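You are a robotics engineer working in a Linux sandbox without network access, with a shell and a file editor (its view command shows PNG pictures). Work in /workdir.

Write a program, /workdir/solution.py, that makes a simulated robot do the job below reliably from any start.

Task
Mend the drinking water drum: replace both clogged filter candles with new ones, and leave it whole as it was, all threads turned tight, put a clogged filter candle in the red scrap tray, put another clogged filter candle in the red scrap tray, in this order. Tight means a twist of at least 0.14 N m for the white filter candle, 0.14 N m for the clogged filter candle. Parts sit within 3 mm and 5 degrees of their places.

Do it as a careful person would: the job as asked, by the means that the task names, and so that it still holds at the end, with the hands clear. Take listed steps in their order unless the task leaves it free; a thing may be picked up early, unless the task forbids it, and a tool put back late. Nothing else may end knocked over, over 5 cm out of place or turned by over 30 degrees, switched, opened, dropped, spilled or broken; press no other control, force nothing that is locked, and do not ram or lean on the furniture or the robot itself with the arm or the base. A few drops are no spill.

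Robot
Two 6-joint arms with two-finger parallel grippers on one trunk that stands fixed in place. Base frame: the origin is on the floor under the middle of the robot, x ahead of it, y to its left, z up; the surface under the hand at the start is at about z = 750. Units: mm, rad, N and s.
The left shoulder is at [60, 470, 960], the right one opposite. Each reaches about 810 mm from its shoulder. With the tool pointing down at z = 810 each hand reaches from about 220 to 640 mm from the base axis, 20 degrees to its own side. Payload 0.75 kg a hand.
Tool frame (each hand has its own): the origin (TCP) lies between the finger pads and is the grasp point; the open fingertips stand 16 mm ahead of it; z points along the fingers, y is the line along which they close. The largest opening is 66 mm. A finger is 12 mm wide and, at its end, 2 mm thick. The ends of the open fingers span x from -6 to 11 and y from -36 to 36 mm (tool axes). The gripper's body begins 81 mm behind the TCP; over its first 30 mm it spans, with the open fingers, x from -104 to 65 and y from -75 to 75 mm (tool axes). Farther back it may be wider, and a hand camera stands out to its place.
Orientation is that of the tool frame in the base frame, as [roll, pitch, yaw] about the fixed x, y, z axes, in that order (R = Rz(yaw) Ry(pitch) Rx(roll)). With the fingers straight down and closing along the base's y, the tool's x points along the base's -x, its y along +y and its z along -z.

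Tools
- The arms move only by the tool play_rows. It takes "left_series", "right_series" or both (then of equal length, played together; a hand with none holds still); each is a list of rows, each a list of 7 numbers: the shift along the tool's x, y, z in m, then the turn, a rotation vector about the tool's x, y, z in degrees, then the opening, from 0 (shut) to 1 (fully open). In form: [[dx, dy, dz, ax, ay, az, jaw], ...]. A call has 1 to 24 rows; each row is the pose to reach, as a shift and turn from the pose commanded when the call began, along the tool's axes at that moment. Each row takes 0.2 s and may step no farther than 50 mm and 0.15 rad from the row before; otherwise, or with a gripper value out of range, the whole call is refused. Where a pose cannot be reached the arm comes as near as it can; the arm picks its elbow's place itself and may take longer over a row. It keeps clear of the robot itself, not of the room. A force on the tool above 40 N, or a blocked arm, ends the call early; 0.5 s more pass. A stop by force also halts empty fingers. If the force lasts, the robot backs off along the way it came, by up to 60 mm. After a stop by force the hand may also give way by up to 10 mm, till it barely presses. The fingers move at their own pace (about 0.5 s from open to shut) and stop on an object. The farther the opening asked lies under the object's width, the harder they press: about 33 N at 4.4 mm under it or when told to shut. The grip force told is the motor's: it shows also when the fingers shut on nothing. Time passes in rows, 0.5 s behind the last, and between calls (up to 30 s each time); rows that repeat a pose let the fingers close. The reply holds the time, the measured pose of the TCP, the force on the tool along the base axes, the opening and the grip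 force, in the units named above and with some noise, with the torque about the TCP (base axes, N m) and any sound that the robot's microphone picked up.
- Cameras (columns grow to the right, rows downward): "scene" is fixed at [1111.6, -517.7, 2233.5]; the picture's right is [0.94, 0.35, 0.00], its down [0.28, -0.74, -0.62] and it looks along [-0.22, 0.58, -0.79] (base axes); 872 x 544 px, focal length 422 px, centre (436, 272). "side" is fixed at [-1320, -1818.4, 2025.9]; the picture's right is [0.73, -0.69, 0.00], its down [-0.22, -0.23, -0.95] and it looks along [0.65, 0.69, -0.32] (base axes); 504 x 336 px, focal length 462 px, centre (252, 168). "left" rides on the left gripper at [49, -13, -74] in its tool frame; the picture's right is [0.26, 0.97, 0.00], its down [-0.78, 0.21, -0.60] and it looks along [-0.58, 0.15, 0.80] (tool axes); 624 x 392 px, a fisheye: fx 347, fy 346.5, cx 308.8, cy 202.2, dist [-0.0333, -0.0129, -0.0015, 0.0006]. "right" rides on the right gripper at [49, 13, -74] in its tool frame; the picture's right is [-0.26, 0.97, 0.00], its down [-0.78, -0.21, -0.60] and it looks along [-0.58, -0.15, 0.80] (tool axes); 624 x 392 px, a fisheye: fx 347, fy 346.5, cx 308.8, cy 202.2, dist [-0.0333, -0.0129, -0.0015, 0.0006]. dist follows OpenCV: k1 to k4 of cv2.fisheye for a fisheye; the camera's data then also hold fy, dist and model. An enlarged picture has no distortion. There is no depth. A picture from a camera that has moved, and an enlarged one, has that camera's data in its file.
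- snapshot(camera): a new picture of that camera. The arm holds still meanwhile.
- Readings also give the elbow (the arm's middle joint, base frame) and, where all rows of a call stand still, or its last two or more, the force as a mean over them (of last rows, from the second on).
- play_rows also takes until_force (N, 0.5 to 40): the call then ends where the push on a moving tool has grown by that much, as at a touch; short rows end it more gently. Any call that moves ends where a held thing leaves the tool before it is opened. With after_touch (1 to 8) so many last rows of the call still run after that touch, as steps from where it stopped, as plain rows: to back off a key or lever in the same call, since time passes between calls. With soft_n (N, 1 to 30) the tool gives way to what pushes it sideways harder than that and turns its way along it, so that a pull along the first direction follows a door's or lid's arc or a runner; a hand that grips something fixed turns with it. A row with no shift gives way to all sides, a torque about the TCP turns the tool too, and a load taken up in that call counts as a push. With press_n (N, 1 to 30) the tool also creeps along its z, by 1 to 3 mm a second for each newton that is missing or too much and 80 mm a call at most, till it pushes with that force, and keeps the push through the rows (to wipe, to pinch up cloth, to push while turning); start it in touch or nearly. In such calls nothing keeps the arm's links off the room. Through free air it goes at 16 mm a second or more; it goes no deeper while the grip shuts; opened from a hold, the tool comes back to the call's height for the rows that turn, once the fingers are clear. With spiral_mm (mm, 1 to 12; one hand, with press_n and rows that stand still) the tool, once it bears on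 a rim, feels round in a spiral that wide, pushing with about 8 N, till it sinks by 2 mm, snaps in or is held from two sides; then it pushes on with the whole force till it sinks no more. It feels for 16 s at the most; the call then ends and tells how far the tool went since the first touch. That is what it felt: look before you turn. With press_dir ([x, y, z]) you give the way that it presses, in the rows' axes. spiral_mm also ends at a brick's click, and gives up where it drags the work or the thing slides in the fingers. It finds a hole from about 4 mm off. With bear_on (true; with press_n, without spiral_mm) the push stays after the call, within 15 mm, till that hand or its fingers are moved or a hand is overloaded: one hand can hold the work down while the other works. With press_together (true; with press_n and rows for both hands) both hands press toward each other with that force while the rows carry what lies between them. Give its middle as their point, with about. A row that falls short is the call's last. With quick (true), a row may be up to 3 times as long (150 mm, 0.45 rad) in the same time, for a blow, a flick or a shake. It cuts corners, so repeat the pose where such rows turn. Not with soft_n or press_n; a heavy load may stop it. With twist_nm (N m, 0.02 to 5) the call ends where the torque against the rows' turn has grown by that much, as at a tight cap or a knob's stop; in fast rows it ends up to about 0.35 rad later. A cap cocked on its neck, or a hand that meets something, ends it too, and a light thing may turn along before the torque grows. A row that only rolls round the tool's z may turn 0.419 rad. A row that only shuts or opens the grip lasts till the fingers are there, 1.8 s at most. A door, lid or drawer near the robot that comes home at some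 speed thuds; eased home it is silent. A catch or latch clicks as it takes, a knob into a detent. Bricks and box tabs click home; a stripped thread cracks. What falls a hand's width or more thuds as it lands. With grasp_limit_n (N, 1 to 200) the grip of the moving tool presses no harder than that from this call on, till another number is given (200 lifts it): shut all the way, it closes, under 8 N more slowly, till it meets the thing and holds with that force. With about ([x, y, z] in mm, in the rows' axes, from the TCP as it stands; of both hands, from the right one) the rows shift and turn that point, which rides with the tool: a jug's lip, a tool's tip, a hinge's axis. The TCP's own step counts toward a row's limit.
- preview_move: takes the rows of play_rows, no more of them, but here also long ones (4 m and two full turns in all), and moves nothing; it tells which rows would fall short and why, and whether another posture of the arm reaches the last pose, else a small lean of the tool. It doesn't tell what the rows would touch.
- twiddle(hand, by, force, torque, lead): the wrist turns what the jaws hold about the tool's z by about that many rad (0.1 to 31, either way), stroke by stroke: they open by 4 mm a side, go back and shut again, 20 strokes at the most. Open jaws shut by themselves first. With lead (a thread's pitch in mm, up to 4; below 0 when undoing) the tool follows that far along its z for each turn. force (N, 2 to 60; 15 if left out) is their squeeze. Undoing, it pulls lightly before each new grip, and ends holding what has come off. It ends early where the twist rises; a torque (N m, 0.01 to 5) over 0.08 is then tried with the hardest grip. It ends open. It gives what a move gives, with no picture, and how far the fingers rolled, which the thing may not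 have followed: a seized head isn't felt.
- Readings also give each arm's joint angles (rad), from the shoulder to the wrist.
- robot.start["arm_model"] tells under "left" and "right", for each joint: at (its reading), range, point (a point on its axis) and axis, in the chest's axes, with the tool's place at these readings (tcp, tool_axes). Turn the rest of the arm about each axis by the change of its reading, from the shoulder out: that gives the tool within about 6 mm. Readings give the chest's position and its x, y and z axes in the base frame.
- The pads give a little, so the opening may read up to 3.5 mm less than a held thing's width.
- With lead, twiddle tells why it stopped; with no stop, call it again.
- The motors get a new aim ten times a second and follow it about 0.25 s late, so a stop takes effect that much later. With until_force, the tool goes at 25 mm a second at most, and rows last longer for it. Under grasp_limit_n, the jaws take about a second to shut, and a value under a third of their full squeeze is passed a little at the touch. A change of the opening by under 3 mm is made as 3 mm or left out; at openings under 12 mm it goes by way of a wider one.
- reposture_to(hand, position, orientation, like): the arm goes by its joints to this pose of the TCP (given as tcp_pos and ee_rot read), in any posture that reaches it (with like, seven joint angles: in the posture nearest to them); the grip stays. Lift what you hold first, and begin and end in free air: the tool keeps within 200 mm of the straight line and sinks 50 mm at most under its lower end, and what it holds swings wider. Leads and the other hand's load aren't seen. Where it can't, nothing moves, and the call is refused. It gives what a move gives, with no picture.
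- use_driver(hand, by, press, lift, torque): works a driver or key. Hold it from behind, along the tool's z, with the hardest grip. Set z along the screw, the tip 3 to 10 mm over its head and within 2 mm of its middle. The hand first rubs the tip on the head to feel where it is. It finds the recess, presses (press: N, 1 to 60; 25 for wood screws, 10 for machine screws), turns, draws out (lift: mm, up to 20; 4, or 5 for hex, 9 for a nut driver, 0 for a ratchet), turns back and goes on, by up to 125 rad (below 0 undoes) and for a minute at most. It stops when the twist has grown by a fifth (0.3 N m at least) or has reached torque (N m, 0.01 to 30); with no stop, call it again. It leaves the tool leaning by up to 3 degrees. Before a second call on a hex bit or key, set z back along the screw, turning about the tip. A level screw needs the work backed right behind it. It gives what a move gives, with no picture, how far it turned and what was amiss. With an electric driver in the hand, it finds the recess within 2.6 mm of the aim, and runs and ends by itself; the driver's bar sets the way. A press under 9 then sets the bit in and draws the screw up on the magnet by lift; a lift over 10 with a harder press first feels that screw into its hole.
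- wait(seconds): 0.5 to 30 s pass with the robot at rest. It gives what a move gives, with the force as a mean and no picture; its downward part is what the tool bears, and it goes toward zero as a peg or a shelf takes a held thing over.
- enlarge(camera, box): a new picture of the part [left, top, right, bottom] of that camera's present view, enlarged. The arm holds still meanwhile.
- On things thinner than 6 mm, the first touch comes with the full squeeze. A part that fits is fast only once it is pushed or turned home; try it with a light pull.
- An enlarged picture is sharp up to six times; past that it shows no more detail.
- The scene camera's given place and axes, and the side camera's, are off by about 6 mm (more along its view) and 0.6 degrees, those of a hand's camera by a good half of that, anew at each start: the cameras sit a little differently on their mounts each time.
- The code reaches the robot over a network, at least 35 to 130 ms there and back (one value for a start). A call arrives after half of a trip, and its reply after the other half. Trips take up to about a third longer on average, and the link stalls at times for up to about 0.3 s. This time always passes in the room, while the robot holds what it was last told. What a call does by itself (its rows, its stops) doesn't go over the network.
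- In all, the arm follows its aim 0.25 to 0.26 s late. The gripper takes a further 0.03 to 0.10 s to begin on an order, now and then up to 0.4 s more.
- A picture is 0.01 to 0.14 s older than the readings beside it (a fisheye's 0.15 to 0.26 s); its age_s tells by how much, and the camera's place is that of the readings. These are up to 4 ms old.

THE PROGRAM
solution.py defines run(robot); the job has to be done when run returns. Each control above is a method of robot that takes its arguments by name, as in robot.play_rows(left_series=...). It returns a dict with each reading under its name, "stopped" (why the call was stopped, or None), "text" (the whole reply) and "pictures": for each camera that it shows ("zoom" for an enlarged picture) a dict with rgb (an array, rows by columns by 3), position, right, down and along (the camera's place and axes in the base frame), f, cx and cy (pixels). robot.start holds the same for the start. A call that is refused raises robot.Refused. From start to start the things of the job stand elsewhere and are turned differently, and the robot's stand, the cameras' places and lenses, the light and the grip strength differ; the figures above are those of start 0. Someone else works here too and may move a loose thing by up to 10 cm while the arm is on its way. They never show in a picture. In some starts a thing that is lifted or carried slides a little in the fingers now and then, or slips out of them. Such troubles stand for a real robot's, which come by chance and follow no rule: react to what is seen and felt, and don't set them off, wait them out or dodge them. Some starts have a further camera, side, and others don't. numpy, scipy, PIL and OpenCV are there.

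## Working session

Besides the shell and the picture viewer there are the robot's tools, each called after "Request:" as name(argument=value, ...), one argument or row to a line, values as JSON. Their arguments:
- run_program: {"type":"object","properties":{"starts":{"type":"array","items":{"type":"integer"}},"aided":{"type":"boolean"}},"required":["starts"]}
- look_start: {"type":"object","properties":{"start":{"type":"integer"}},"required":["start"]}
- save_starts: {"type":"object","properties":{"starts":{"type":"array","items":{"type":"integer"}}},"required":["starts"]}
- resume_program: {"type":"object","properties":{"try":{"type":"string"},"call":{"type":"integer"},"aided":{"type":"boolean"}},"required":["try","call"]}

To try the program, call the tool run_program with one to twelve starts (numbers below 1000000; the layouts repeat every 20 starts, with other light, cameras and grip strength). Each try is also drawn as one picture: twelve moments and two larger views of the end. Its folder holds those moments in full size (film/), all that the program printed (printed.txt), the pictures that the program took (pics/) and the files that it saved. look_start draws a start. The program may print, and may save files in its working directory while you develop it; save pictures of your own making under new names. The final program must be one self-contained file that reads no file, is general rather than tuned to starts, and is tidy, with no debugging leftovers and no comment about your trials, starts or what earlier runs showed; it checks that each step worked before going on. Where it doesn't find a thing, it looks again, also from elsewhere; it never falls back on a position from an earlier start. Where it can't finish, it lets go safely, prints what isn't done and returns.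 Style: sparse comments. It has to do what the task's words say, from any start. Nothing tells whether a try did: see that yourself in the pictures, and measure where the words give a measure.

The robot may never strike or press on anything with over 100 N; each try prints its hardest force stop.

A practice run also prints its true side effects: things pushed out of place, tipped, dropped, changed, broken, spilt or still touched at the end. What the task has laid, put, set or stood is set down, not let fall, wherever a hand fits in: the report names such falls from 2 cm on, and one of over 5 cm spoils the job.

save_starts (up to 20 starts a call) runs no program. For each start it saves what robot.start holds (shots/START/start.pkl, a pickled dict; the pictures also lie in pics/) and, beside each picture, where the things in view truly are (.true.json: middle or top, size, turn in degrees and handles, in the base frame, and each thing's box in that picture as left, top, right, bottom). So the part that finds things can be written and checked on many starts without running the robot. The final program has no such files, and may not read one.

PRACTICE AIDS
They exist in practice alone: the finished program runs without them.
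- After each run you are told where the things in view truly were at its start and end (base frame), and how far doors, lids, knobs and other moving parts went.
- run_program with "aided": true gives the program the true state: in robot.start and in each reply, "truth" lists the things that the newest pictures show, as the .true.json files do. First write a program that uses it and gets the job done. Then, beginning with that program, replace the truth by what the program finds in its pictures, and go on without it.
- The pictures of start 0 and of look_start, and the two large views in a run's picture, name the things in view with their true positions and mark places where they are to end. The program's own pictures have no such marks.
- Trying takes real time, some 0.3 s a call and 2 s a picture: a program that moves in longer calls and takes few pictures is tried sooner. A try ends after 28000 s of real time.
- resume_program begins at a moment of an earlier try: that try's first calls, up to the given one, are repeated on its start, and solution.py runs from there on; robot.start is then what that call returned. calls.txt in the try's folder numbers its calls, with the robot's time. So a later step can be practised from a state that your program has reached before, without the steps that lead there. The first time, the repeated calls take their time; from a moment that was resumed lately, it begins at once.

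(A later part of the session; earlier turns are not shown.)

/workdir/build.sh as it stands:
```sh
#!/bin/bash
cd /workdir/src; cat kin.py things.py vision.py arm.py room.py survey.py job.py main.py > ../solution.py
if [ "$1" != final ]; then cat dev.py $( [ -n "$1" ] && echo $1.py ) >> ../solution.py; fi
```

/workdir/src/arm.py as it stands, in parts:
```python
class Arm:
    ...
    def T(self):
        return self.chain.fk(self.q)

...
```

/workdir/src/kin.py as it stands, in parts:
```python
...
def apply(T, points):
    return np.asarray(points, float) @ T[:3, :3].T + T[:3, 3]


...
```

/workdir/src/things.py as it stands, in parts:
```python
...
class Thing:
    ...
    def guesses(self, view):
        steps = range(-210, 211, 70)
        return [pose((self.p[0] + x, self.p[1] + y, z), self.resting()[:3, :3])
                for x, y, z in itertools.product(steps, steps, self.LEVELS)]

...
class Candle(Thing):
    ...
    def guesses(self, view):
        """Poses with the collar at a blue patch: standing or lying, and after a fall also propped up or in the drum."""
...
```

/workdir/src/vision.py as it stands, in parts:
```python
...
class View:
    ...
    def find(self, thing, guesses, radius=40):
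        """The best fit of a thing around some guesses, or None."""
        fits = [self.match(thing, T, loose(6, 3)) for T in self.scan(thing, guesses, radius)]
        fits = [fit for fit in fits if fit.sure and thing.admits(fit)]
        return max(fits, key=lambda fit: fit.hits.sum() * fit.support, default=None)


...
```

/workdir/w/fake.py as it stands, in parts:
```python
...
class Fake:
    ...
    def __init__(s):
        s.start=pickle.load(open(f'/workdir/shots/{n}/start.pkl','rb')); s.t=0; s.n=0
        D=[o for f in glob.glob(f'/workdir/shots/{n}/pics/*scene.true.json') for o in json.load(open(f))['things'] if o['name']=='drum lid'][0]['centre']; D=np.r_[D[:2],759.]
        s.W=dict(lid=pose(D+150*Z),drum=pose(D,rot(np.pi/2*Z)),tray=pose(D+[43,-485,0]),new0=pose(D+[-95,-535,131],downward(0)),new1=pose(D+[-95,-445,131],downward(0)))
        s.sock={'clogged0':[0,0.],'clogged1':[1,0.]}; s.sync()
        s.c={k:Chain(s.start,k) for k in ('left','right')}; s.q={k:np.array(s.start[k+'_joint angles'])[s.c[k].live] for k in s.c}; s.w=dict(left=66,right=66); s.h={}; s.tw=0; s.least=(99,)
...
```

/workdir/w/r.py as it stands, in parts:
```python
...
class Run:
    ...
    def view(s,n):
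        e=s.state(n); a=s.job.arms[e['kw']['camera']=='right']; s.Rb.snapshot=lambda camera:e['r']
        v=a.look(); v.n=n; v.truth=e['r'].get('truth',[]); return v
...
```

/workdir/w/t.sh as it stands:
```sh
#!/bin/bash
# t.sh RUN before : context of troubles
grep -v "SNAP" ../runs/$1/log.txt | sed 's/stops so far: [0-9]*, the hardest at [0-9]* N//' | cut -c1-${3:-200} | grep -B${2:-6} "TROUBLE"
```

```bash
cd /workdir/w; tail -n 12 t60a.txt; cat > t61.py <<'EOF'
from r import *
R=Run('021_start60'); v=R.view(396); t=R.T['clogged1']; t.fallen=True
f=v.find(t,t.guesses(v)); print(f and (f.support,apply(f.T,63.5*Z)))
EOF
python t61.py; ./t.sh 021_start62 6 200 | head -80
```

```text
021_start62 273 drum old None False new None
021_start62 276 drum old 0.63 [-5.3 -3.6 -1.9] new (np.float64(0.66), array([-5.3, -3.6, -1.9]))
021_start62 324 drum old 0.62 [-4.4 -5.7 -1.8] new (np.float64(0.63), array([-4.4, -5.7, -1.8]))
021_start62 372 drum old None False new None
021_start62 375 drum old 0.51 [-6.6 -1.4 -4.5] new (np.float64(0.53), array([-6.6, -1.4, -4.5]))
021_start62 424 drum old None False new None
021_start62 426 drum old 0.71 [-4.8 -3.8 -0.7] new (np.float64(0.73), array([-4.8, -3.8, -0.7]))
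021_start62 764 drum old None False new None
021_start62 766 drum old None False new None
021_start62 768 drum old 0.53 [-2.8 -6.2  1.7] new (np.float64(0.54), array([-2.8, -6.2,  1.7]))
021_start62 817 drum old 0.55 [-5.4 -5.6 -1.1] new (np.float64(0.59), array([-5.4, -5.6, -1.1]))
021_start62 866 drum old None False new None
(np.float64(0.7022109223640124), array([410.7 , 325.07, 853.68]))
#240 t524.4 park.go r 22 [336.6, -383.1, 1286.1] q [ 0.28 -0.47  1.4   0.03  1.48 -0.01] F [7.8, -0.4, 9.7] tw -0.04 w 57.8
     track new0 0.80/128 [443.4 -73.9 861. ] tilt 29.4 err [-7.6 -2.9 -1. ] moved [-1.   0.7 -2.7] 
     plan [0.54 0.51 0.88 0.   1.64 0.26] [514. 201. 891.] [ 0. -0. -1.]
#242 t530.9 put_in.go l 17 [482.7, 227.0, 1163.4] q [ 0.55  0.28  0.88 -0.06  1.62  0.2 ] F [6.1, -4.9, -2.9] tw 0.04 w 46.1
#243 t532.8 put_in.go l 7 [511.1, 211.8, 1050.7] q [ 0.54  0.51  0.88 -0.06  1.62  0.21] F [-1.5, 2.8, 1.7] tw 0.03 w 46.1
     track drum 0.41/198 [513.9 249.1 837.5] tilt 0.4 yaw 86.2 err [-6.1 -5.9 -0.5] moved [-0.7 -2.7 -0.5] UNSURE
!! TROUBLE the drum was not seen at its place ['fit', 'put_in', 'see']
--
#299 t664.6 park.go r 23 [338.7, -381.3, 1285.5] q [ 0.29 -0.47  1.4   0.03  1.47 -0.01] F [7.3, 0.6, 11.7] tw 0.02 w 57.4
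     track new0 0.81/125 [444.1 -75.5 863.2] tilt 29.1 err [-7.9 -3.5 -0.8] moved [-1.3  0.1 -2.5] 
     plan [ 0.54  0.51  0.9   0.    1.63 -0.14] [512. 200. 889.] [ 0. -0. -1.]
#301 t670.8 put_in.go l 17 [478.5, 226.5, 1163.6] q [ 0.55  0.27  0.91 -0.06  1.6  -0.19] F [2.1, -2.1, -8.5] tw 0.05 w 46.1
#302 t673.0 put_in.go l 8 [511.3, 209.3, 1044.5] q [ 0.55  0.52  0.88 -0.06  1.62 -0.19] F [-21.3, 12.9, -12.8] tw -0.02 w 46.1
     track drum 0.28/165 [514.6 249.7 838.3] tilt 0.2 yaw 86.9 err [-5.4 -5.3  0.3] moved [-0.8 -0.8  0.3] UNSURE
!! TROUBLE the drum was not seen at its place ['fit', 'put_in', 'see']
--
#347 t767.6 park.go r 4 [335.8, -382.4, 1288.4] q [ 0.28 -0.48  1.41  0.04  1.47 -0.01] F [6.7, 3.8, 10.1] tw 0.0 w 57.6
     track new0 0.63/129 [481.7 -41.4 863.9] tilt 46.4 err [-7.3 -3.4 -0.1] moved [ 0.7  0.3 -0.4] 
     plan [ 0.54  0.52  0.87 -0.01  1.65  0.27] [514. 200. 891.] [ 0.    0.01 -1.  ]
#349 t773.1 put_in.go l 19 [496.7, 215.8, 1110.1] q [ 0.55  0.4   0.87 -0.06  1.64  0.22] F [-4.6, 2.8, -13.1] tw 0.02 w 46.1
#350 t774.9 put_in.go l 6 [512.1, 208.1, 1046.8] q [ 0.55  0.53  0.86 -0.07  1.63  0.23] F [-22.6, 13.8, -13.4] tw 0.01 w 46.1
     track drum 0.48/202 [514.  249.1 837.5] tilt 0.3 yaw 86.4 err [-6.  -5.9 -0.5] moved [-0.1 -1.4 -0.5] UNSURE
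!! TROUBLE the drum was not seen at its place ['fit', 'put_in', 'see']
--
#395 t864.1 park.go r 5 [337.3, -381.4, 1287.3] q [ 0.29 -0.47  1.4   0.03  1.47 -0.01] F [5.7, 3.6, 7.9] tw 0.01 w 57.2
     track new0 0.79/128 [479.8 -35.1 861.4] tilt 29.9 err [-7.2 -4.1  0.4] moved [-1.   0.9 -1.6] 
     plan [ 0.54  0.36  1.15 -0.01  1.42 -0.13] [509. 202. 889.] [ 0.  0. -1.]
#397 t868.5 put_in.go l 14 [488.5, 220.2, 1088.7] q [ 0.55  0.27  1.15 -0.06  1.41 -0.19] F [16.8, -10.7, 3.7] tw 0.0 w 46.1
#398 t870.1 put_in.go l 5 [497.4, 217.5, 1042.3] q [ 0.55  0.36  1.16 -0.07  1.41 -0.18] F [1.8, -0.8, 4.4] tw -0.01 w 46.1
     track drum 0.44/162 [513.6 249.5 837.7] tilt 0.3 yaw 85.1 err [-6.4 -5.5 -0.3] moved [-0.4 -2.5 -0.3] UNSURE
!! TROUBLE the drum was not seen at its place ['fit', 'put_in', 'see']
--
#737 t1385.6 park.go r 1 [336.8, -382.3, 1289.8] q [ 0.29 -0.47  1.39  0.02  1.48 -0.02] F [6.2, 2.6, 8.2] tw 0.04 w 58.0
     track new1 0.63/126 [443.2 -77.5 871.2] tilt 45.0 err [-6.8 -3.5 -0.8] moved [ 0.5  1.3 -1.2] 
     plan [ 0.37  0.53  0.86  0.01  1.74 -0.14] [527. 288. 888.] [ 0.01 -0.02 -1.  ]
#739 t1391.5 put_in.go l 20 [496.5, 305.7, 1166.0] q [ 0.38  0.27  0.87 -0.04  1.72 -0.19] F [2.8, -2.1, -7.2] tw 0.03 w 46.3
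#740 t1393.6 put_in.go l 8 [535.4, 294.6, 1044.5] q [ 0.37  0.54  0.84 -0.05  1.73 -0.22] F [-22.9, 9.3, -11.8] tw 0.01 w 46.3
     track drum 0.45/175 [526.3 237.2 838.6] tilt 0.1 yaw 87.4 err [-4.7 -6.8  0.6] moved [ 1.3 -1.1  0.6] UNSURE
!! TROUBLE the drum was not seen at its place ['fit', 'put_in', 'see']
--
#788 t1488.3 park.go r 6 [335.9, -382.3, 1284.4] q [ 0.29 -0.48  1.41  0.03  1.47 -0.01] F [4.2, 3.4, 1.8] tw 0.06 w 57.1
     track new1 0.68/129 [437.7 -76.1 846. ] tilt 44.9 err [-6.3 -3.1 -0. ] moved [ 0.8  0.9 -2.3] 
     plan [ 0.37  0.41  1.05 -0.    1.57 -0.13] [532. 287. 890.] [ 0.01 -0.   -1.  ]
#790 t1493.5 put_in.go l 16 [463.7, 126.1, 1191.4] q [ 0.59  0.17  1.1   0.34  1.14 -0.72] F [13.6, -9.1, 6.0] tw -0.0 w 46.3
#791 t1496.7 put_in.go l 13 [528.2, 291.8, 1042.2] q [ 0.39  0.42  1.05 -0.06  1.54 -0.18] F [-21.0, 8.5, -11.9] tw 0.02 w 46.3
     track drum 0.40/175 [524.1 236.  834.5] tilt 0.4 yaw 88.0 err [-6.9 -8.  -3.5] moved [-3.6 -2.6 -3.5] UNSURE
!! TROUBLE the drum was not seen at its place ['fit', 'put_in', 'see']
--
#837 t1574.3 park.go r 4 [335.9, -382.7, 1290.1] q [ 0.29 -0.48  1.4   0.03  1.47 -0.  ] F [6.1, 3.5, 7.2] tw 0.07 w 58.0
     track new1 0.61/124 [441.4 -39.5 898.5] tilt 45.4 err [-6.6 -3.5  0.5] moved [ 1.3 -0.9  0. ] 
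     plan [ 0.37  0.55  0.82  0.    1.77 -0.93] [527. 288. 890.] [-0. -0. -1.]
#839 t1579.8 put_in.go l 18 [501.2, 302.1, 1164.8] q [ 0.39  0.32  0.8  -0.05  1.76 -0.98] F [1.5, -1.4, -9.1] tw 0.05 w 46.3
#840 t1581.8 put_in.go l 7 [533.0, 291.9, 1039.0] q [ 0.38  0.56  0.83 -0.04  1.75 -1.01] F [-6.3, 1.7, -1.7] tw -0.02 w 46.3
     track drum 0.43/145 [527.4 237.5 834.2] tilt 5.3 yaw 84.5 err [-3.6 -6.5 -3.8] moved [-3.6 -5.9 -4.1] UNSURE
!! TROUBLE the drum was not seen at its place ['fit', 'put_in', 'see']
```

```bash
cd /workdir; ./build.sh; awk 'length>120' src/{kin,things,vision,arm,room,survey,job,main}.py | head; cd w; (python fake.py 0 > f0.out 2>&1 &); timeout 400 python fake.py 10 > f10.out 2>&1; sleep 10; tail -n 3 f0.out f10.out; grep -c TROUBLE fake_0.txt fake_10.txt; tail -n 2 fake_0.txt fake_10.txt
```

```text
==> f0.out <==
Done.
0 t 822 calls 522 {'new0': [0, 0], 'new1': [1, np.float64(2.220446049250313e-16)]} {'lid': [0.0, -0.0, 210.0], 'clogged0': [4.0, -43.0, 25.0], 'clogged1': [4.0, 43.0, 25.0]}

==> f10.out <==
Done.
10 t 837 calls 540 {'new0': [0, 0], 'new1': [1, 0]} {'lid': [-0.0, 0.0, 210.0], 'clogged0': [4.0, 43.0, 25.0], 'clogged1': [-4.0, -43.0, 25.0]}
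fake_0.txt:0
fake_10.txt:0
==> fake_0.txt <==
#522 t822.2 park.go r 21 [341.6, -383.0, 1276.6] q [ 0.3  -0.45  1.4  -0.    1.5   0.  ] F [0, 0, 0] tw 0.0 w 57.42 
END t 822.2 real 77 cpu 69

==> fake_10.txt <==
#540 t836.6 park.go r 20 [341.3, -382.8, 1276.9] q [ 0.3  -0.45  1.4   0.    1.5  -0.  ] F [0, 0, 0] tw 0.0 w 57.42 
END t 836.6 real 76 cpu 67
```

Request:
run_program(
  starts=[62,70,72,73,74,75,76,77,78,79,80,82],
  aided=true,
)

```text
start 62: the program ran to its end; ended at 1165 s after 730 calls; force stops 0; side effects: none; picture: runs/022_start62/film.png
truly, at the start (base frame, mm): drum lid middle [530.0, 250.0, 930.0], turned -90.0 degrees; white filter candle middle [435.0, -195.0, 826.0], turned -90.0 degrees; white filter candle middle [435.0, -285.0, 826.0], turned -90.0 degrees; scrap top [573.0, -235.0, 763.0], turned -90.0 degrees; red scrap tray middle [573.0, -235.0, 786.0], turned -90.0 degrees
truly, at the end (base frame, mm): drum lid middle [511.0, 248.0, 930.0], turned -90.0 degrees; white filter candle middle [512.0, 300.0, 849.0], turned 86.0 degrees; white filter candle middle [508.0, 200.0, 849.0], turned 60.0 degrees; clogged filter candle middle [576.0, -202.0, 788.0], turned 99.0 degrees; clogged filter candle middle [581.0, -279.0, 787.0], turned 87.0 degrees; scrap top [574.0, -235.0, 763.0], turned -90.0 degrees
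Done.

start 70: the program ran to its end; ended at 1226 s after 770 calls; force stops 1, the hardest at 40 N; side effects: none; picture: runs/022_start70/film.png
truly, at the start (base frame, mm): drum lid middle [530.0, 150.0, 930.0], turned -90.0 degrees; white filter candle middle [435.0, -295.0, 826.0], turned -90.0 degrees; white filter candle middle [435.0, -385.0, 826.0], turned -90.0 degrees; scrap top [573.0, -335.0, 763.0], turned -90.0 degrees
truly, at the end (base frame, mm): drum lid middle [525.0, 154.0, 930.0], turned -87.0 degrees; white filter candle middle [525.0, 203.0, 849.0], turned 28.0 degrees; white filter candle middle [524.0, 103.0, 849.0], turned 12.0 degrees; clogged filter candle middle [575.0, -296.0, 787.0], turned 110.0 degrees; clogged filter candle middle [584.0, -384.0, 787.0], turned 80.0 degrees; scrap top [575.0, -334.0, 763.0], turned -90.0 degrees
Done.

start 72: the program ran to its end; ended at 1078 s after 652 calls; force stops 0; side effects: none; picture: runs/022_start72/film.png
truly, at the start (base frame, mm): drum lid middle [530.0, 300.0, 930.0], turned -90.0 degrees; white filter candle middle [435.0, -145.0, 826.0], turned -90.0 degrees; white filter candle middle [435.0, -235.0, 826.0], turned -90.0 degrees; scrap top [573.0, -185.0, 763.0], turned -90.0 degrees; filter drum middle [530.0, 300.0, 838.0], turned -90.0 degrees
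truly, at the end (base frame, mm): drum lid middle [525.0, 308.0, 930.0], turned -89.0 degrees; white filter candle middle [524.0, 356.0, 849.0], turned 91.0 degrees; white filter candle middle [523.0, 256.0, 849.0], turned 66.0 degrees; clogged filter candle middle [585.0, -232.0, 787.0], turned 87.0 degrees; clogged filter candle middle [583.0, -142.0, 787.0], turned 110.0 degrees; scrap top [574.0, -185.0, 763.0], turned -90.0 degrees
Done.

start 73: the program ran to its end; ended at 1065 s after 635 calls; force stops 0; side effects: none; picture: runs/022_start73/film.png
truly, at the start (base frame, mm): drum lid middle [430.0, 150.0, 930.0], turned -90.0 degrees; white filter candle middle [335.0, -295.0, 826.0], turned -90.0 degrees; white filter candle middle [335.0, -385.0, 826.0], turned -90.0 degrees; scrap top [473.0, -335.0, 763.0], turned -90.0 degrees; filter drum middle [430.0, 150.0, 838.0], turned -90.0 degrees; red scrap tray middle [473.0, -335.0, 786.0], turned -90.0 degrees; filter board middle [565.0, -50.0, 762.0], turned -90.0 degrees
truly, at the end (base frame, mm): drum lid middle [419.0, 153.0, 930.0], turned -95.0 degrees; white filter candle middle [421.0, 203.0, 849.0], turned 126.0 degrees; white filter candle middle [412.0, 103.0, 849.0], turned 15.0 degrees; clogged filter candle middle [476.0, -295.0, 787.0], turned 97.0 degrees; clogged filter candle middle [476.0, -377.0, 787.0], turned -99.0 degrees; scrap top [475.0, -335.0, 763.0], turned -90.0 degrees
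Done.

start 74: the program ran to its end; ended at 1127 s after 685 calls; force stops 0; side effects: none; picture: runs/022_start74/film.png
truly, at the start (base frame, mm): drum lid middle [430.0, 200.0, 930.0], turned -90.0 degrees; white filter candle middle [335.0, -245.0, 826.0], turned -90.0 degrees; white filter candle middle [335.0, -335.0, 826.0], turned -90.0 degrees; scrap top [473.0, -285.0, 763.0], turned -90.0 degrees; filter drum middle [430.0, 200.0, 838.0], turned -90.0 degrees; red scrap tray middle [473.0, -285.0, 786.0], turned -90.0 degrees; filter board middle [565.0, 0.0, 762.0], turned -90.0 degrees
truly, at the end (base frame, mm): drum lid middle [417.0, 215.0, 930.0], turned -84.0 degrees; white filter candle middle [413.0, 264.0, 849.0], turned 73.0 degrees; white filter candle middle [419.0, 164.0, 849.0], turned 1.0 degrees; clogged filter candle middle [476.0, -242.0, 787.0], turned 98.0 degrees; clogged filter candle middle [480.0, -326.0, 787.0], turned -99.0 degrees; scrap top [476.0, -284.0, 763.0], turned -90.0 degrees
Done.

start 75: the program ran to its end; ended at 1191 s after 726 calls; force stops 0; side effects: none; picture: runs/022_start75/film.png
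truly, at the start (base frame, mm): drum lid middle [480.0, 150.0, 930.0], turned -90.0 degrees; white filter candle middle [385.0, -295.0, 826.0], turned -90.0 degrees; white filter candle middle [385.0, -385.0, 826.0], turned -90.0 degrees; scrap top [523.0, -335.0, 763.0], turned -90.0 degrees; red scrap tray middle [523.0, -335.0, 786.0], turned -90.0 degrees; filter board middle [615.0, -50.0, 762.0], turned -90.0 degrees; filter drum middle [480.0, 150.0, 838.0], turned -90.0 degrees
truly, at the end (base frame, mm): drum lid middle [485.0, 143.0, 930.0], turned -91.0 degrees; white filter candle middle [485.0, 193.0, 849.0], turned 41.0 degrees; white filter candle middle [480.0, 93.0, 849.0], turned 26.0 degrees; clogged filter candle middle [524.0, -289.0, 787.0], turned 81.0 degrees; clogged filter candle middle [525.0, -378.0, 787.0], turned 80.0 degrees; scrap top [525.0, -334.0, 763.0], turned -90.0 degrees
Trouble: the clogged candle slipped out of the left hand.
Trouble: the lid slipped out of the left hand.
Done.

start 76: the program ran to its end; ended at 1064 s after 674 calls; force stops 0; side effects: none; picture: runs/022_start76/film.png
truly, at the start (base frame, mm): drum lid middle [530.0, 300.0, 930.0], turned -90.0 degrees; white filter candle middle [435.0, -145.0, 826.0], turned -90.0 degrees; white filter candle middle [435.0, -235.0, 826.0], turned -90.0 degrees; scrap top [573.0, -185.0, 763.0], turned -90.0 degrees; red scrap tray middle [573.0, -185.0, 786.0], turned -90.0 degrees
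truly, at the end (base frame, mm): drum lid middle [516.0, 291.0, 930.0], turned -94.0 degrees; white filter candle middle [520.0, 341.0, 849.0], turned -109.0 degrees; white filter candle middle [511.0, 241.0, 849.0], turned 65.0 degrees; clogged filter candle middle [585.0, -232.0, 787.0], turned -109.0 degrees; clogged filter candle middle [581.0, -141.0, 787.0], turned 110.0 degrees; scrap top [573.0, -185.0, 763.0], turned -90.0 degrees
Done.

start 77: the program ran to its end; ended at 725 s after 404 calls; force stops 0; side effects: wf old0 was dropped, not set down; clogged filter candle was let fall 11 cm into its place; picture: runs/022_start77/film.png
truly, at the start (base frame, mm): drum lid middle [430.0, 250.0, 930.0], turned -90.0 degrees; white filter candle middle [335.0, -195.0, 826.0], turned -90.0 degrees; white filter candle middle [335.0, -285.0, 826.0], turned -90.0 degrees; scrap top [473.0, -235.0, 763.0], turned -90.0 degrees; filter drum middle [430.0, 250.0, 838.0], turned -90.0 degrees; red scrap tray middle [473.0, -235.0, 786.0], turned -90.0 degrees; filter board middle [565.0, 50.0, 762.0], turned -90.0 degrees
truly, at the end (base frame, mm): drum lid middle [605.0, 433.0, 780.0], turned -89.0 degrees; white filter candle middle [335.0, -195.0, 826.0], turned -90.0 degrees; white filter candle middle [417.0, 202.0, 849.0], turned -4.0 degrees; clogged filter candle middle [381.0, 243.0, 806.0], turned -48.0 degrees; clogged filter candle middle [414.0, 45.0, 783.0], turned 154.0 degrees; scrap top [473.0, -235.0, 763.0], turned -90.0 degrees
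Trouble: the clogged candle slipped out of the left hand.
Trouble: neither hand can take the clogged candle.
Trouble: neither hand can take the clogged candle.
Trouble: neither hand can take the clogged candle.
Trouble: neither hand can take the clogged candle.
Trouble: neither hand can take the clogged candle.
Trouble: neither hand can take the clogged candle.
Trouble: neither hand can take the clogged candle.
Not done: lay it aside; screw a new candle tight into the near socket; put the lid back; put a clogged candle in the tray; put the other one in the tray; take the hands clear

start 78: the program ran to its end; ended at 321 s after 153 calls; force stops 0; side effects: wf old1 was dropped, not set down; clogged filter candle was let fall 18 cm into its place; picture: runs/022_start78/film.png
truly, at the start (base frame, mm): drum lid middle [530.0, 250.0, 930.0], turned -90.0 degrees; white filter candle middle [435.0, -195.0, 826.0], turned -90.0 degrees; white filter candle middle [435.0, -285.0, 826.0], turned -90.0 degrees; scrap top [573.0, -235.0, 763.0], turned -90.0 degrees; red scrap tray middle [573.0, -235.0, 786.0], turned -90.0 degrees
truly, at the end (base frame, mm): drum lid middle [708.0, 431.0, 780.0], turned -94.0 degrees; white filter candle middle [435.0, -195.0, 826.0], turned -90.0 degrees; white filter candle middle [435.0, -285.0, 826.0], turned -90.0 degrees; clogged filter candle middle [527.0, 293.0, 849.0], turned -93.0 degrees; clogged filter candle middle [483.0, 256.0, 806.0], turned 10.0 degrees; scrap top [573.0, -235.0, 763.0], turned -90.0 degrees
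Trouble: the clogged candle slipped out of the left hand.
Trouble: neither hand can take the clogged candle.
Trouble: neither hand can take the clogged candle.
Trouble: neither hand can take the clogged candle.
Trouble: neither hand can take the clogged candle.
Trouble: neither hand can take the clogged candle.
Trouble: neither hand can take the clogged candle.
Trouble: neither hand can take the clogged candle.
Not done: lay it aside; screw a new candle tight into the far socket; unscrew the near clogged candle; lay it aside; screw a new candle tight into the near socket; put the lid back; put a clogged candle in the tray; put the other one in the tray; take the hands clear

start 79: the program ran to its end; ended at 1093 s after 635 calls; force stops 0; side effects: none; picture: runs/022_start79/film.png
truly, at the start (base frame, mm): drum lid middle [530.0, 350.0, 930.0], turned -90.0 degrees; white filter candle middle [435.0, -95.0, 826.0], turned -90.0 degrees; white filter candle middle [435.0, -185.0, 826.0], turned -90.0 degrees; scrap top [573.0, -135.0, 763.0], turned -90.0 degrees; filter drum middle [530.0, 350.0, 838.0], turned -90.0 degrees; red scrap tray middle [573.0, -135.0, 786.0], turned -90.0 degrees
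truly, at the end (base frame, mm): drum lid middle [532.0, 343.0, 930.0], turned -88.0 degrees; white filter candle middle [529.0, 393.0, 849.0], turned 100.0 degrees; white filter candle middle [530.0, 293.0, 849.0], turned 70.0 degrees; clogged filter candle middle [583.0, -177.0, 788.0], turned 87.0 degrees; clogged filter candle middle [581.0, -88.0, 787.0], turned 109.0 degrees; scrap top [574.0, -135.0, 763.0], turned -90.0 degrees
Done.

start 80: the program ran to its end; ended at 1107 s after 632 calls; force stops 0; side effects: none; picture: runs/022_start80/film.png
truly, at the start (base frame, mm): drum lid middle [430.0, 250.0, 930.0], turned -90.0 degrees; white filter candle middle [335.0, -195.0, 826.0], turned -90.0 degrees; white filter candle middle [335.0, -285.0, 826.0], turned -90.0 degrees; scrap top [473.0, -235.0, 763.0], turned -90.0 degrees; filter drum middle [430.0, 250.0, 838.0], turned -90.0 degrees; red scrap tray middle [473.0, -235.0, 786.0], turned -90.0 degrees; filter board middle [565.0, 50.0, 762.0], turned -90.0 degrees
truly, at the end (base frame, mm): drum lid middle [429.0, 257.0, 930.0], turned -81.0 degrees; white filter candle middle [427.0, 308.0, 849.0], turned 141.0 degrees; white filter candle middle [429.0, 208.0, 849.0], turned 9.0 degrees; clogged filter candle middle [475.0, -189.0, 787.0], turned -92.0 degrees; clogged filter candle middle [471.0, -276.0, 787.0], turned -81.0 degrees; scrap top [474.0, -234.0, 763.0], turned -90.0 degrees
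Trouble: the clogged candle slipped out of the left hand.
Done.

start 82: the program ran to its end; ended at 1223 s after 786 calls; force stops 0; side effects: none; picture: runs/022_start82/film.png
truly, at the start (base frame, mm): drum lid middle [530.0, 250.0, 930.0], turned -90.0 degrees; white filter candle middle [435.0, -195.0, 826.0], turned -90.0 degrees; white filter candle middle [435.0, -285.0, 826.0], turned -90.0 degrees; scrap top [573.0, -235.0, 763.0], turned -90.0 degrees; red scrap tray middle [573.0, -235.0, 786.0], turned -90.0 degrees; filter drum middle [530.0, 250.0, 838.0], turned -90.0 degrees
truly, at the end (base frame, mm): drum lid middle [528.0, 250.0, 930.0], turned -85.0 degrees; white filter candle middle [526.0, 301.0, 849.0], turned -97.0 degrees; white filter candle middle [526.0, 201.0, 849.0], turned 24.0 degrees; clogged filter candle middle [573.0, -282.0, 787.0], turned 97.0 degrees; clogged filter candle middle [584.0, -190.0, 787.0], turned 109.0 degrees; scrap top [576.0, -232.0, 763.0], turned -90.0 degrees
Done.
```

```bash
cd /workdir/w; for r in 75 77 78 80; do echo "=== $r"; grep -n -B12 -A6 "slipped out" ../runs/022_start$r/log.txt | cut -c1-330; done
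```

```text
=== 75
530-#399 t692.4 turn.press l 2 [482.5, 196.3, 897.0] q [ 0.58  0.59  1.25 -0.01  1.31 -2.96] F [11.9, -6.5, 16.7] tw 0.0 w 46.2
531-#400 t693.4 turn.roll l 2 [482.5, 196.3, 897.1] q [ 0.58  0.59  1.26 -0.01  1.31 -2.54] F [6.3, -3.2, 14.8] tw -0.03 w 46.2
532-     turn True undone 23.92
533-#401 t694.4 turn.press l 2 [482.5, 196.3, 897.1] q [ 0.58  0.58  1.26 -0.01  1.3  -2.54] F [12.3, -7.9, 16.9] tw 0.04 w 46.2
534-#402 t699.8 turn.roll l 24 [482.6, 197.0, 897.3] q [ 0.58  0.58  1.26 -0.02  1.3   0.97] F [15.0, -8.4, 18.6] tw 0.13 w 46.2
535-#403 t700.7 turn.roll l 2 [482.3, 197.2, 897.3] q [ 0.58  0.58  1.26 -0.02  1.3   1.26] F [9.3, -4.0, 17.6] tw 0.1 w 46.2
536-     turn True undone 27.72
537-#404 t702.3 take_out.move l 5 [479.5, 197.0, 909.8] q [ 0.58  0.57  1.23 -0.01  1.36  1.27] F [-1.3, 1.3, -10.3] tw 0.06 w 46.2
538-#405 SNAP l logged.take_out drum[656,330,780]y-90t0 whit[385,-295,826]y-90t0 whit[480,95,849]y29t0 clog[479,196,868]y60t1 clog[460,-38,783]y120t92 DRUM[480,145,838]y-90t0 filt[796,-56,892]y-90t0
539-     track drum 0.82/97 [480.1 140.9 840.8] tilt 0.2 yaw 89.6 err [ 0.1 -4.1  2.8] moved [-2.4  0.4  2.8] 
540-     plan [ 0.59  0.4   1.08 -0.    1.56  1.23] [478. 191. 890.] [ 0. -0. -1.]
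541-#406 t704.7 take_out.move l 10 [473.3, 199.7, 974.9] q [ 0.58  0.47  1.19 -0.01  1.45  1.28] F [-10.3, 6.6, -4.4] tw 0.02 w 0.0 stopped in row 5 (left hand): the held thing left the tool; the commanded pose is now the measured one
542:!! TROUBLE the clogged candle slipped out of the left hand ['take_out', 'move', 'follow', 'play', 'ended', 'check_loads']
543-#407 t705.7 release.press l 2 [473.9, 199.2, 976.1] q [ 0.58  0.47  1.19 -0.01  1.45  1.28] F [13.8, -7.7, -0.1] tw 0.05 w 0.0
544-#408 t707.0 release.grip l 2 [474.0, 199.4, 976.4] q [ 0.58  0.47  1.19 -0.01  1.45  1.28] F [14.0, -8.6, -0.8] tw -0.0 w 57.0
545-#409 t709.2 release.move l 8 [469.4, 202.2, 1055.9] q [ 0.58  0.43  0.98 -0.01  1.67  1.28] F [-15.4, 11.7, -8.9] tw 0.02 w 57.0
546-== take_out [1] try 1 t709.2
547-== lay_aside ['clogged1'] try 0 t709.2
548-     plan [0.42 0.48 1.04 0.32 1.74 0.58] [ 461.  222. 1024.] [-0.24 -0.23 -0.94]
--
839-#629 t1039.1 close_on.go l 12 [630.4, 333.2, 939.0] q [ 0.24  0.51  1.34 -0.01  0.77  0.03] F [3.5, -1.4, 5.4] tw -0.13 w 66.0
840-#630 t1040.7 close_on.go l 5 [621.5, 337.2, 868.9] q [ 0.24  0.61  1.37 -0.02  0.75  0.07] F [0.4, -1.3, 5.2] tw 0.05 w 66.0
841-#631 SNAP l close_on.see drum[656,330,780]y-90t0 whit[484,194,849]y41t0 whit[480,94,849]y26t0 clog[475,-143,783]y81t92 clog[460,-38,783]y120t92 DRUM[482,144,838]y-93t0 filt[796,-56,892]y-90t0 chai[680,451,459]y-4t0
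842-     track lid 0.88/147 [656.2 320.3 781. ] tilt 0.2 err [ 0.2 -9.7  1. ] moved [-0.3  0.3  0.8] 
843-#632 t1042.2 close_on.move l 4 [635.8, 332.9, 832.9] q [0.23 0.72 1.29 0.   0.73 0.03] F [-18.6, 3.7, 3.6] tw 0.03 w 66.0
844-#633 t1043.2 close_on.move l 2 [638.6, 329.7, 835.0] q [ 0.24  0.72  1.29 -0.    0.72  0.03] F [-17.0, 4.8, 2.8] tw -0.09 w 66.0
845-#634 SNAP l close_on.see drum[656,330,780]y-90t0 whit[484,194,849]y41t0 whit[480,94,849]y26t0 clog[475,-143,783]y81t92 clog[460,-38,783]y120t92 DRUM[482,144,838]y-93t0 chai[680,451,459]y-4t0 filt[796,-56,892]y-90t0
846-     track lid 0.86/162 [657.2 322.1 781.9] tilt 0.5 err [ 1.2 -7.9  1.9] moved [1.  1.7 1.7] 
847-#635 t1045.1 close_on.move l 5 [651.9, 328.5, 802.4] q [0.23 0.82 1.22 0.01 0.69 0.02] F [-19.6, 3.7, 3.5] tw 0.03 w 66.0
848-#636 t1046.1 close_on.move l 2 [652.7, 330.2, 802.8] q [0.23 0.82 1.21 0.02 0.69 0.01] F [-16.5, 1.9, 3.8] tw 0.04 w 66.0
849-#637 t1047.3 close_on.grip l 2 [653.7, 330.3, 803.0] q [0.23 0.83 1.21 0.01 0.69 0.02] F [-21.4, 4.2, 1.4] tw -0.07 w 30.3
850-#638 t1049.3 carry_lid.move l 14 [653.6, 332.4, 866.9] q [0.23 0.74 1.14 0.   0.86 0.03] F [-13.6, 2.3, -2.3] tw 0.07 w 0.0 stopped in row 5 (left hand): the held thing left the tool; the commanded pose is now the measured one
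851:!! TROUBLE the lid slipped out of the left hand ['close_drum', 'carry_lid', 'move', 'follow', 'play', 'ended', 'check_loads']
852-#639 t1050.3 release.press l 2 [656.7, 331.9, 870.6] q [0.23 0.74 1.13 0.   0.86 0.03] F [-3.1, 0.4, -6.5] tw 0.07 w 0.0
853-#640 t1051.6 release.grip l 2 [657.7, 331.7, 871.4] q [0.23 0.74 1.13 0.   0.85 0.03] F [1.4, -0.3, -5.5] tw -0.03 w 57.0
854-#641 t1054.0 release.move l 9 [633.4, 340.8, 950.3] q [0.22 0.55 1.21 0.01 0.94 0.02] F [22.6, -5.3, -0.1] tw 0.02 w 57.0
855-== close_drum [] try 1 t1054.0
856-     plan [ 0.24  0.04  2.   -0.    0.6  -0.26] [484. 367. 948.] [ 0.47 -0.11 -0.88]
857-#642 t1055.3 go.anchor l 0 [633.0, 340.4, 950.2] q [0.22 0.55 1.21 0.01 0.94 0.01] F [1.3, -0.7, 1.8] tw 0.01 w 57.0
=== 77
523-#390 t694.7 turn.press l 2 [421.4, 300.9, 898.7] q [ 0.41  0.25  1.8   0.05  1.09 -2.97] F [0.9, 0.6, 11.0] tw 0.1 w 45.6
524-#391 t695.7 turn.roll l 2 [421.5, 300.3, 898.8] q [ 0.41  0.25  1.8   0.05  1.09 -2.53] F [-3.0, 0.9, 11.9] tw 0.15 w 45.6
525-     turn True undone 23.93
526-#392 t696.8 turn.press l 2 [421.5, 300.3, 898.8] q [ 0.41  0.25  1.8   0.05  1.09 -2.53] F [-3.0, -0.3, 12.3] tw 0.12 w 45.6
527-#393 t702.2 turn.roll l 24 [423.5, 301.9, 898.9] q [0.41 0.25 1.8  0.05 1.08 0.97] F [5.8, -1.7, 13.7] tw 0.11 w 45.6
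528-#394 t703.3 turn.roll l 2 [423.4, 302.2, 898.9] q [0.41 0.25 1.8  0.05 1.09 1.26] F [6.3, -3.2, 15.9] tw 0.22 w 45.6
529-     turn True undone 27.72
530-#395 t704.9 take_out.move l 5 [419.4, 303.0, 916.3] q [0.41 0.22 1.78 0.05 1.14 1.28] F [1.7, -0.5, -10.2] tw 0.06 w 45.6
531-#396 SNAP l logged.take_out drum[605,433,780]y-89t0 whit[335,-195,826]y-90t0 whit[417,201,849]y-4t0 clog[419,303,873]y61t0 clog[414,45,783]y154t92 DRUM[420,251,838]y-93t0 filt[746,44,892]y-90t0
532-     track drum 0.81/94 [416.2 250.5 838.8] tilt 0.0 yaw 87.4 err [-3.8 -0.5  0.8] moved [-2.   0.4  0.8] 
533-     plan [0.43 0.13 1.46 0.   1.55 1.29] [420. 302. 889.] [-0. -0. -1.]
534-#397 t708.0 take_out.move l 10 [419.0, 303.7, 1022.9] q [0.41 0.12 1.55 0.04 1.46 1.28] F [3.5, -2.0, 2.4] tw 0.02 w 0.0 stopped in row 8 (left hand): the held thing left the tool; the commanded pose is now the measured one
535:!! TROUBLE the clogged candle slipped out of the left hand ['take_out', 'move', 'follow', 'play', 'ended', 'check_loads']
536-#398 t709.1 release.press l 2 [418.5, 303.7, 1024.7] q [0.41 0.11 1.55 0.04 1.46 1.28] F [9.8, -5.5, -0.1] tw -0.04 w 0.0
537-#399 t710.5 release.grip l 2 [418.6, 304.3, 1025.3] q [0.41 0.11 1.55 0.04 1.46 1.28] F [11.0, -4.1, -0.3] tw -0.01 w 57.8
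538-#400 t712.8 release.move l 8 [415.2, 305.3, 1100.2] q [0.41 0.1  1.31 0.04 1.7  1.28] F [-11.9, 6.5, -8.4] tw 0.02 w 57.8
539-== take_out [1] try 1 t712.8
540-== lay_aside ['clogged1'] try 0 t712.8
541-     plan [ 0.44  0.23  1.41 -0.    1.75 -0.26] [ 401.  311. 1025.] [-0.22  0.11 -0.97]
=== 78
197-#139 t290.9 turn.press l 2 [524.9, 192.5, 895.8] q [ 0.56  0.74  0.98 -0.04  1.43 -2.97] F [-0.5, -0.1, 11.5] tw 0.02 w 46.2
198-#140 t291.7 turn.roll l 1 [524.9, 192.7, 895.8] q [ 0.56  0.74  0.98 -0.04  1.43 -2.6 ] F [6.3, -3.0, 14.3] tw 0.02 w 46.2
199-     turn True undone 23.91
200-#141 t292.7 turn.press l 2 [524.8, 192.7, 895.8] q [ 0.56  0.74  0.98 -0.04  1.43 -2.59] F [17.5, -9.6, 18.6] tw 0.06 w 46.2
201-#142 t298.2 turn.roll l 24 [524.4, 193.5, 896.3] q [ 0.56  0.74  0.99 -0.05  1.43  0.91] F [-5.4, 4.6, 9.6] tw 0.13 w 46.2
202-#143 t299.2 turn.roll l 2 [524.3, 193.5, 896.3] q [ 0.56  0.74  0.99 -0.05  1.43  1.2 ] F [-2.2, 2.0, 10.5] tw 0.17 w 46.2
203-     turn True undone 27.71
204-#144 t300.8 take_out.move l 5 [522.5, 192.8, 909.4] q [ 0.56  0.74  0.94 -0.04  1.49  1.22] F [-2.1, 1.8, -10.3] tw 0.02 w 46.2
205-#145 SNAP l logged.take_out drum[708,431,780]y-94t0 whit[435,-195,826]y-90t0 whit[435,-285,826]y-90t0 clog[527,293,849]y-92t0 clog[521,193,869]y57t1 DRUM[525,243,838]y-92t0 filt[846,44,892]y-90t0
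206-     track drum 0.71/102 [529.  244.9 838.9] tilt 0.3 yaw 87.1 err [4.  1.9 0.9] moved [1.8 0.4 0.9] 
207-     plan [ 0.54  0.43  1.04 -0.    1.46  1.21] [526. 195. 889.] [ 0.  0. -1.]
208-#146 t304.6 take_out.move l 10 [505.9, 206.6, 1042.2] q [ 0.56  0.43  1.04 -0.06  1.47  1.22] F [-0.7, 0.3, 0.1] tw 0.02 w 0.0 heard: thud stopped in row 10 (left hand): the held thing left the tool; the commanded pose is now the measured one
209:!! TROUBLE the clogged candle slipped out of the left hand ['take_out', 'move', 'follow', 'play', 'ended', 'check_loads']
210-#147 t305.7 release.press l 2 [505.7, 206.7, 1042.3] q [ 0.56  0.43  1.04 -0.06  1.47  1.22] F [-0.1, 0.2, -8.3] tw -0.01 w 0.0
211-#148 t306.9 release.grip l 2 [505.3, 207.1, 1042.9] q [ 0.56  0.43  1.04 -0.06  1.47  1.22] F [0.3, 0.3, -7.2] tw 0.01 w 57.0
212-#149 t309.1 release.move l 8 [490.6, 216.0, 1123.5] q [ 0.56  0.41  0.8  -0.06  1.71  1.22] F [-18.5, 10.9, -14.5] tw 0.0 w 57.0
213-== take_out [0] try 1 t309.1
214-== lay_aside ['clogged0'] try 0 t309.1
215-     plan [ 0.54  0.31  1.31  0.    1.52 -0.26] [ 446.  242. 1013.] [ 0. -0. -1.]
=== 80
502-#369 t664.8 turn.press l 2 [431.0, 315.8, 895.9] q [ 0.4   0.26  1.79 -0.02  1.09 -2.94] F [-8.2, 3.9, 9.2] tw 0.03 w 45.8
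503-#370 t665.8 turn.roll l 2 [431.0, 315.7, 895.9] q [ 0.41  0.26  1.79 -0.02  1.09 -2.53] F [-0.3, -1.4, 13.6] tw 0.03 w 45.8
504-     turn True undone 23.93
505-#371 t666.9 turn.press l 2 [431.0, 315.7, 895.9] q [ 0.41  0.26  1.79 -0.02  1.09 -2.53] F [0.7, -1.0, 14.0] tw 0.05 w 45.8
506-#372 t672.4 turn.roll l 24 [431.4, 316.5, 895.9] q [ 0.4   0.26  1.79 -0.02  1.09  0.97] F [-3.0, -0.2, 11.9] tw 0.13 w 45.8
507-#373 t673.4 turn.roll l 2 [431.4, 316.5, 895.9] q [ 0.4   0.26  1.79 -0.02  1.09  1.26] F [-1.8, 0.1, 12.1] tw 0.13 w 45.8
508-     turn True undone 27.72
509-#374 t675.1 take_out.move l 5 [430.1, 317.3, 912.4] q [ 0.4   0.24  1.76 -0.02  1.15  1.28] F [0.8, -0.2, -10.1] tw -0.04 w 45.8
510-#375 SNAP l logged.take_out drum[606,434,780]y-91t0 whit[335,-195,826]y-90t0 whit[432,216,849]y8t0 clog[430,317,872]y62t0 clog[409,47,783]y155t92 DRUM[432,266,838]y-90t0 filt[746,44,892]y-90t0
511-     track drum 0.78/95 [428.  265.3 839.6] tilt 0.0 yaw 91.4 err [-4.  -0.7  1.6] moved [-2.3  1.4  1.6] 
512-     plan [ 0.4   0.13  1.46 -0.    1.55  1.32] [427. 317. 888.] [ 0.  0. -1.]
513-#376 t678.4 take_out.move l 10 [427.4, 315.9, 1040.0] q [ 0.4   0.13  1.48 -0.01  1.52  1.29] F [1.1, -1.6, 2.6] tw 0.01 w 0.0 stopped in row 9 (left hand): the held thing left the tool; the commanded pose is now the measured one
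514:!! TROUBLE the clogged candle slipped out of the left hand ['take_out', 'move', 'follow', 'play', 'ended', 'check_loads']
515-#377 t679.4 release.press l 2 [427.5, 316.2, 1040.2] q [ 0.4   0.13  1.48 -0.01  1.52  1.29] F [-0.4, 0.1, -5.9] tw 0.02 w 0.0
516-#378 t680.7 release.grip l 2 [427.5, 316.0, 1040.7] q [ 0.4   0.13  1.48 -0.01  1.52  1.29] F [3.4, 0.0, -3.7] tw 0.04 w 57.6
517-#379 t682.9 release.move l 8 [425.8, 316.7, 1115.8] q [ 0.4   0.13  1.22 -0.01  1.76  1.29] F [-12.3, 5.2, -9.7] tw 0.03 w 57.6
518-== take_out [1] try 1 t682.9
519-== lay_aside ['clogged1'] try 0 t682.9
520-     plan [ 0.4   0.24  1.4  -0.    1.75 -0.26] [ 409.  323. 1024.] [-0.22  0.1  -0.97]
```

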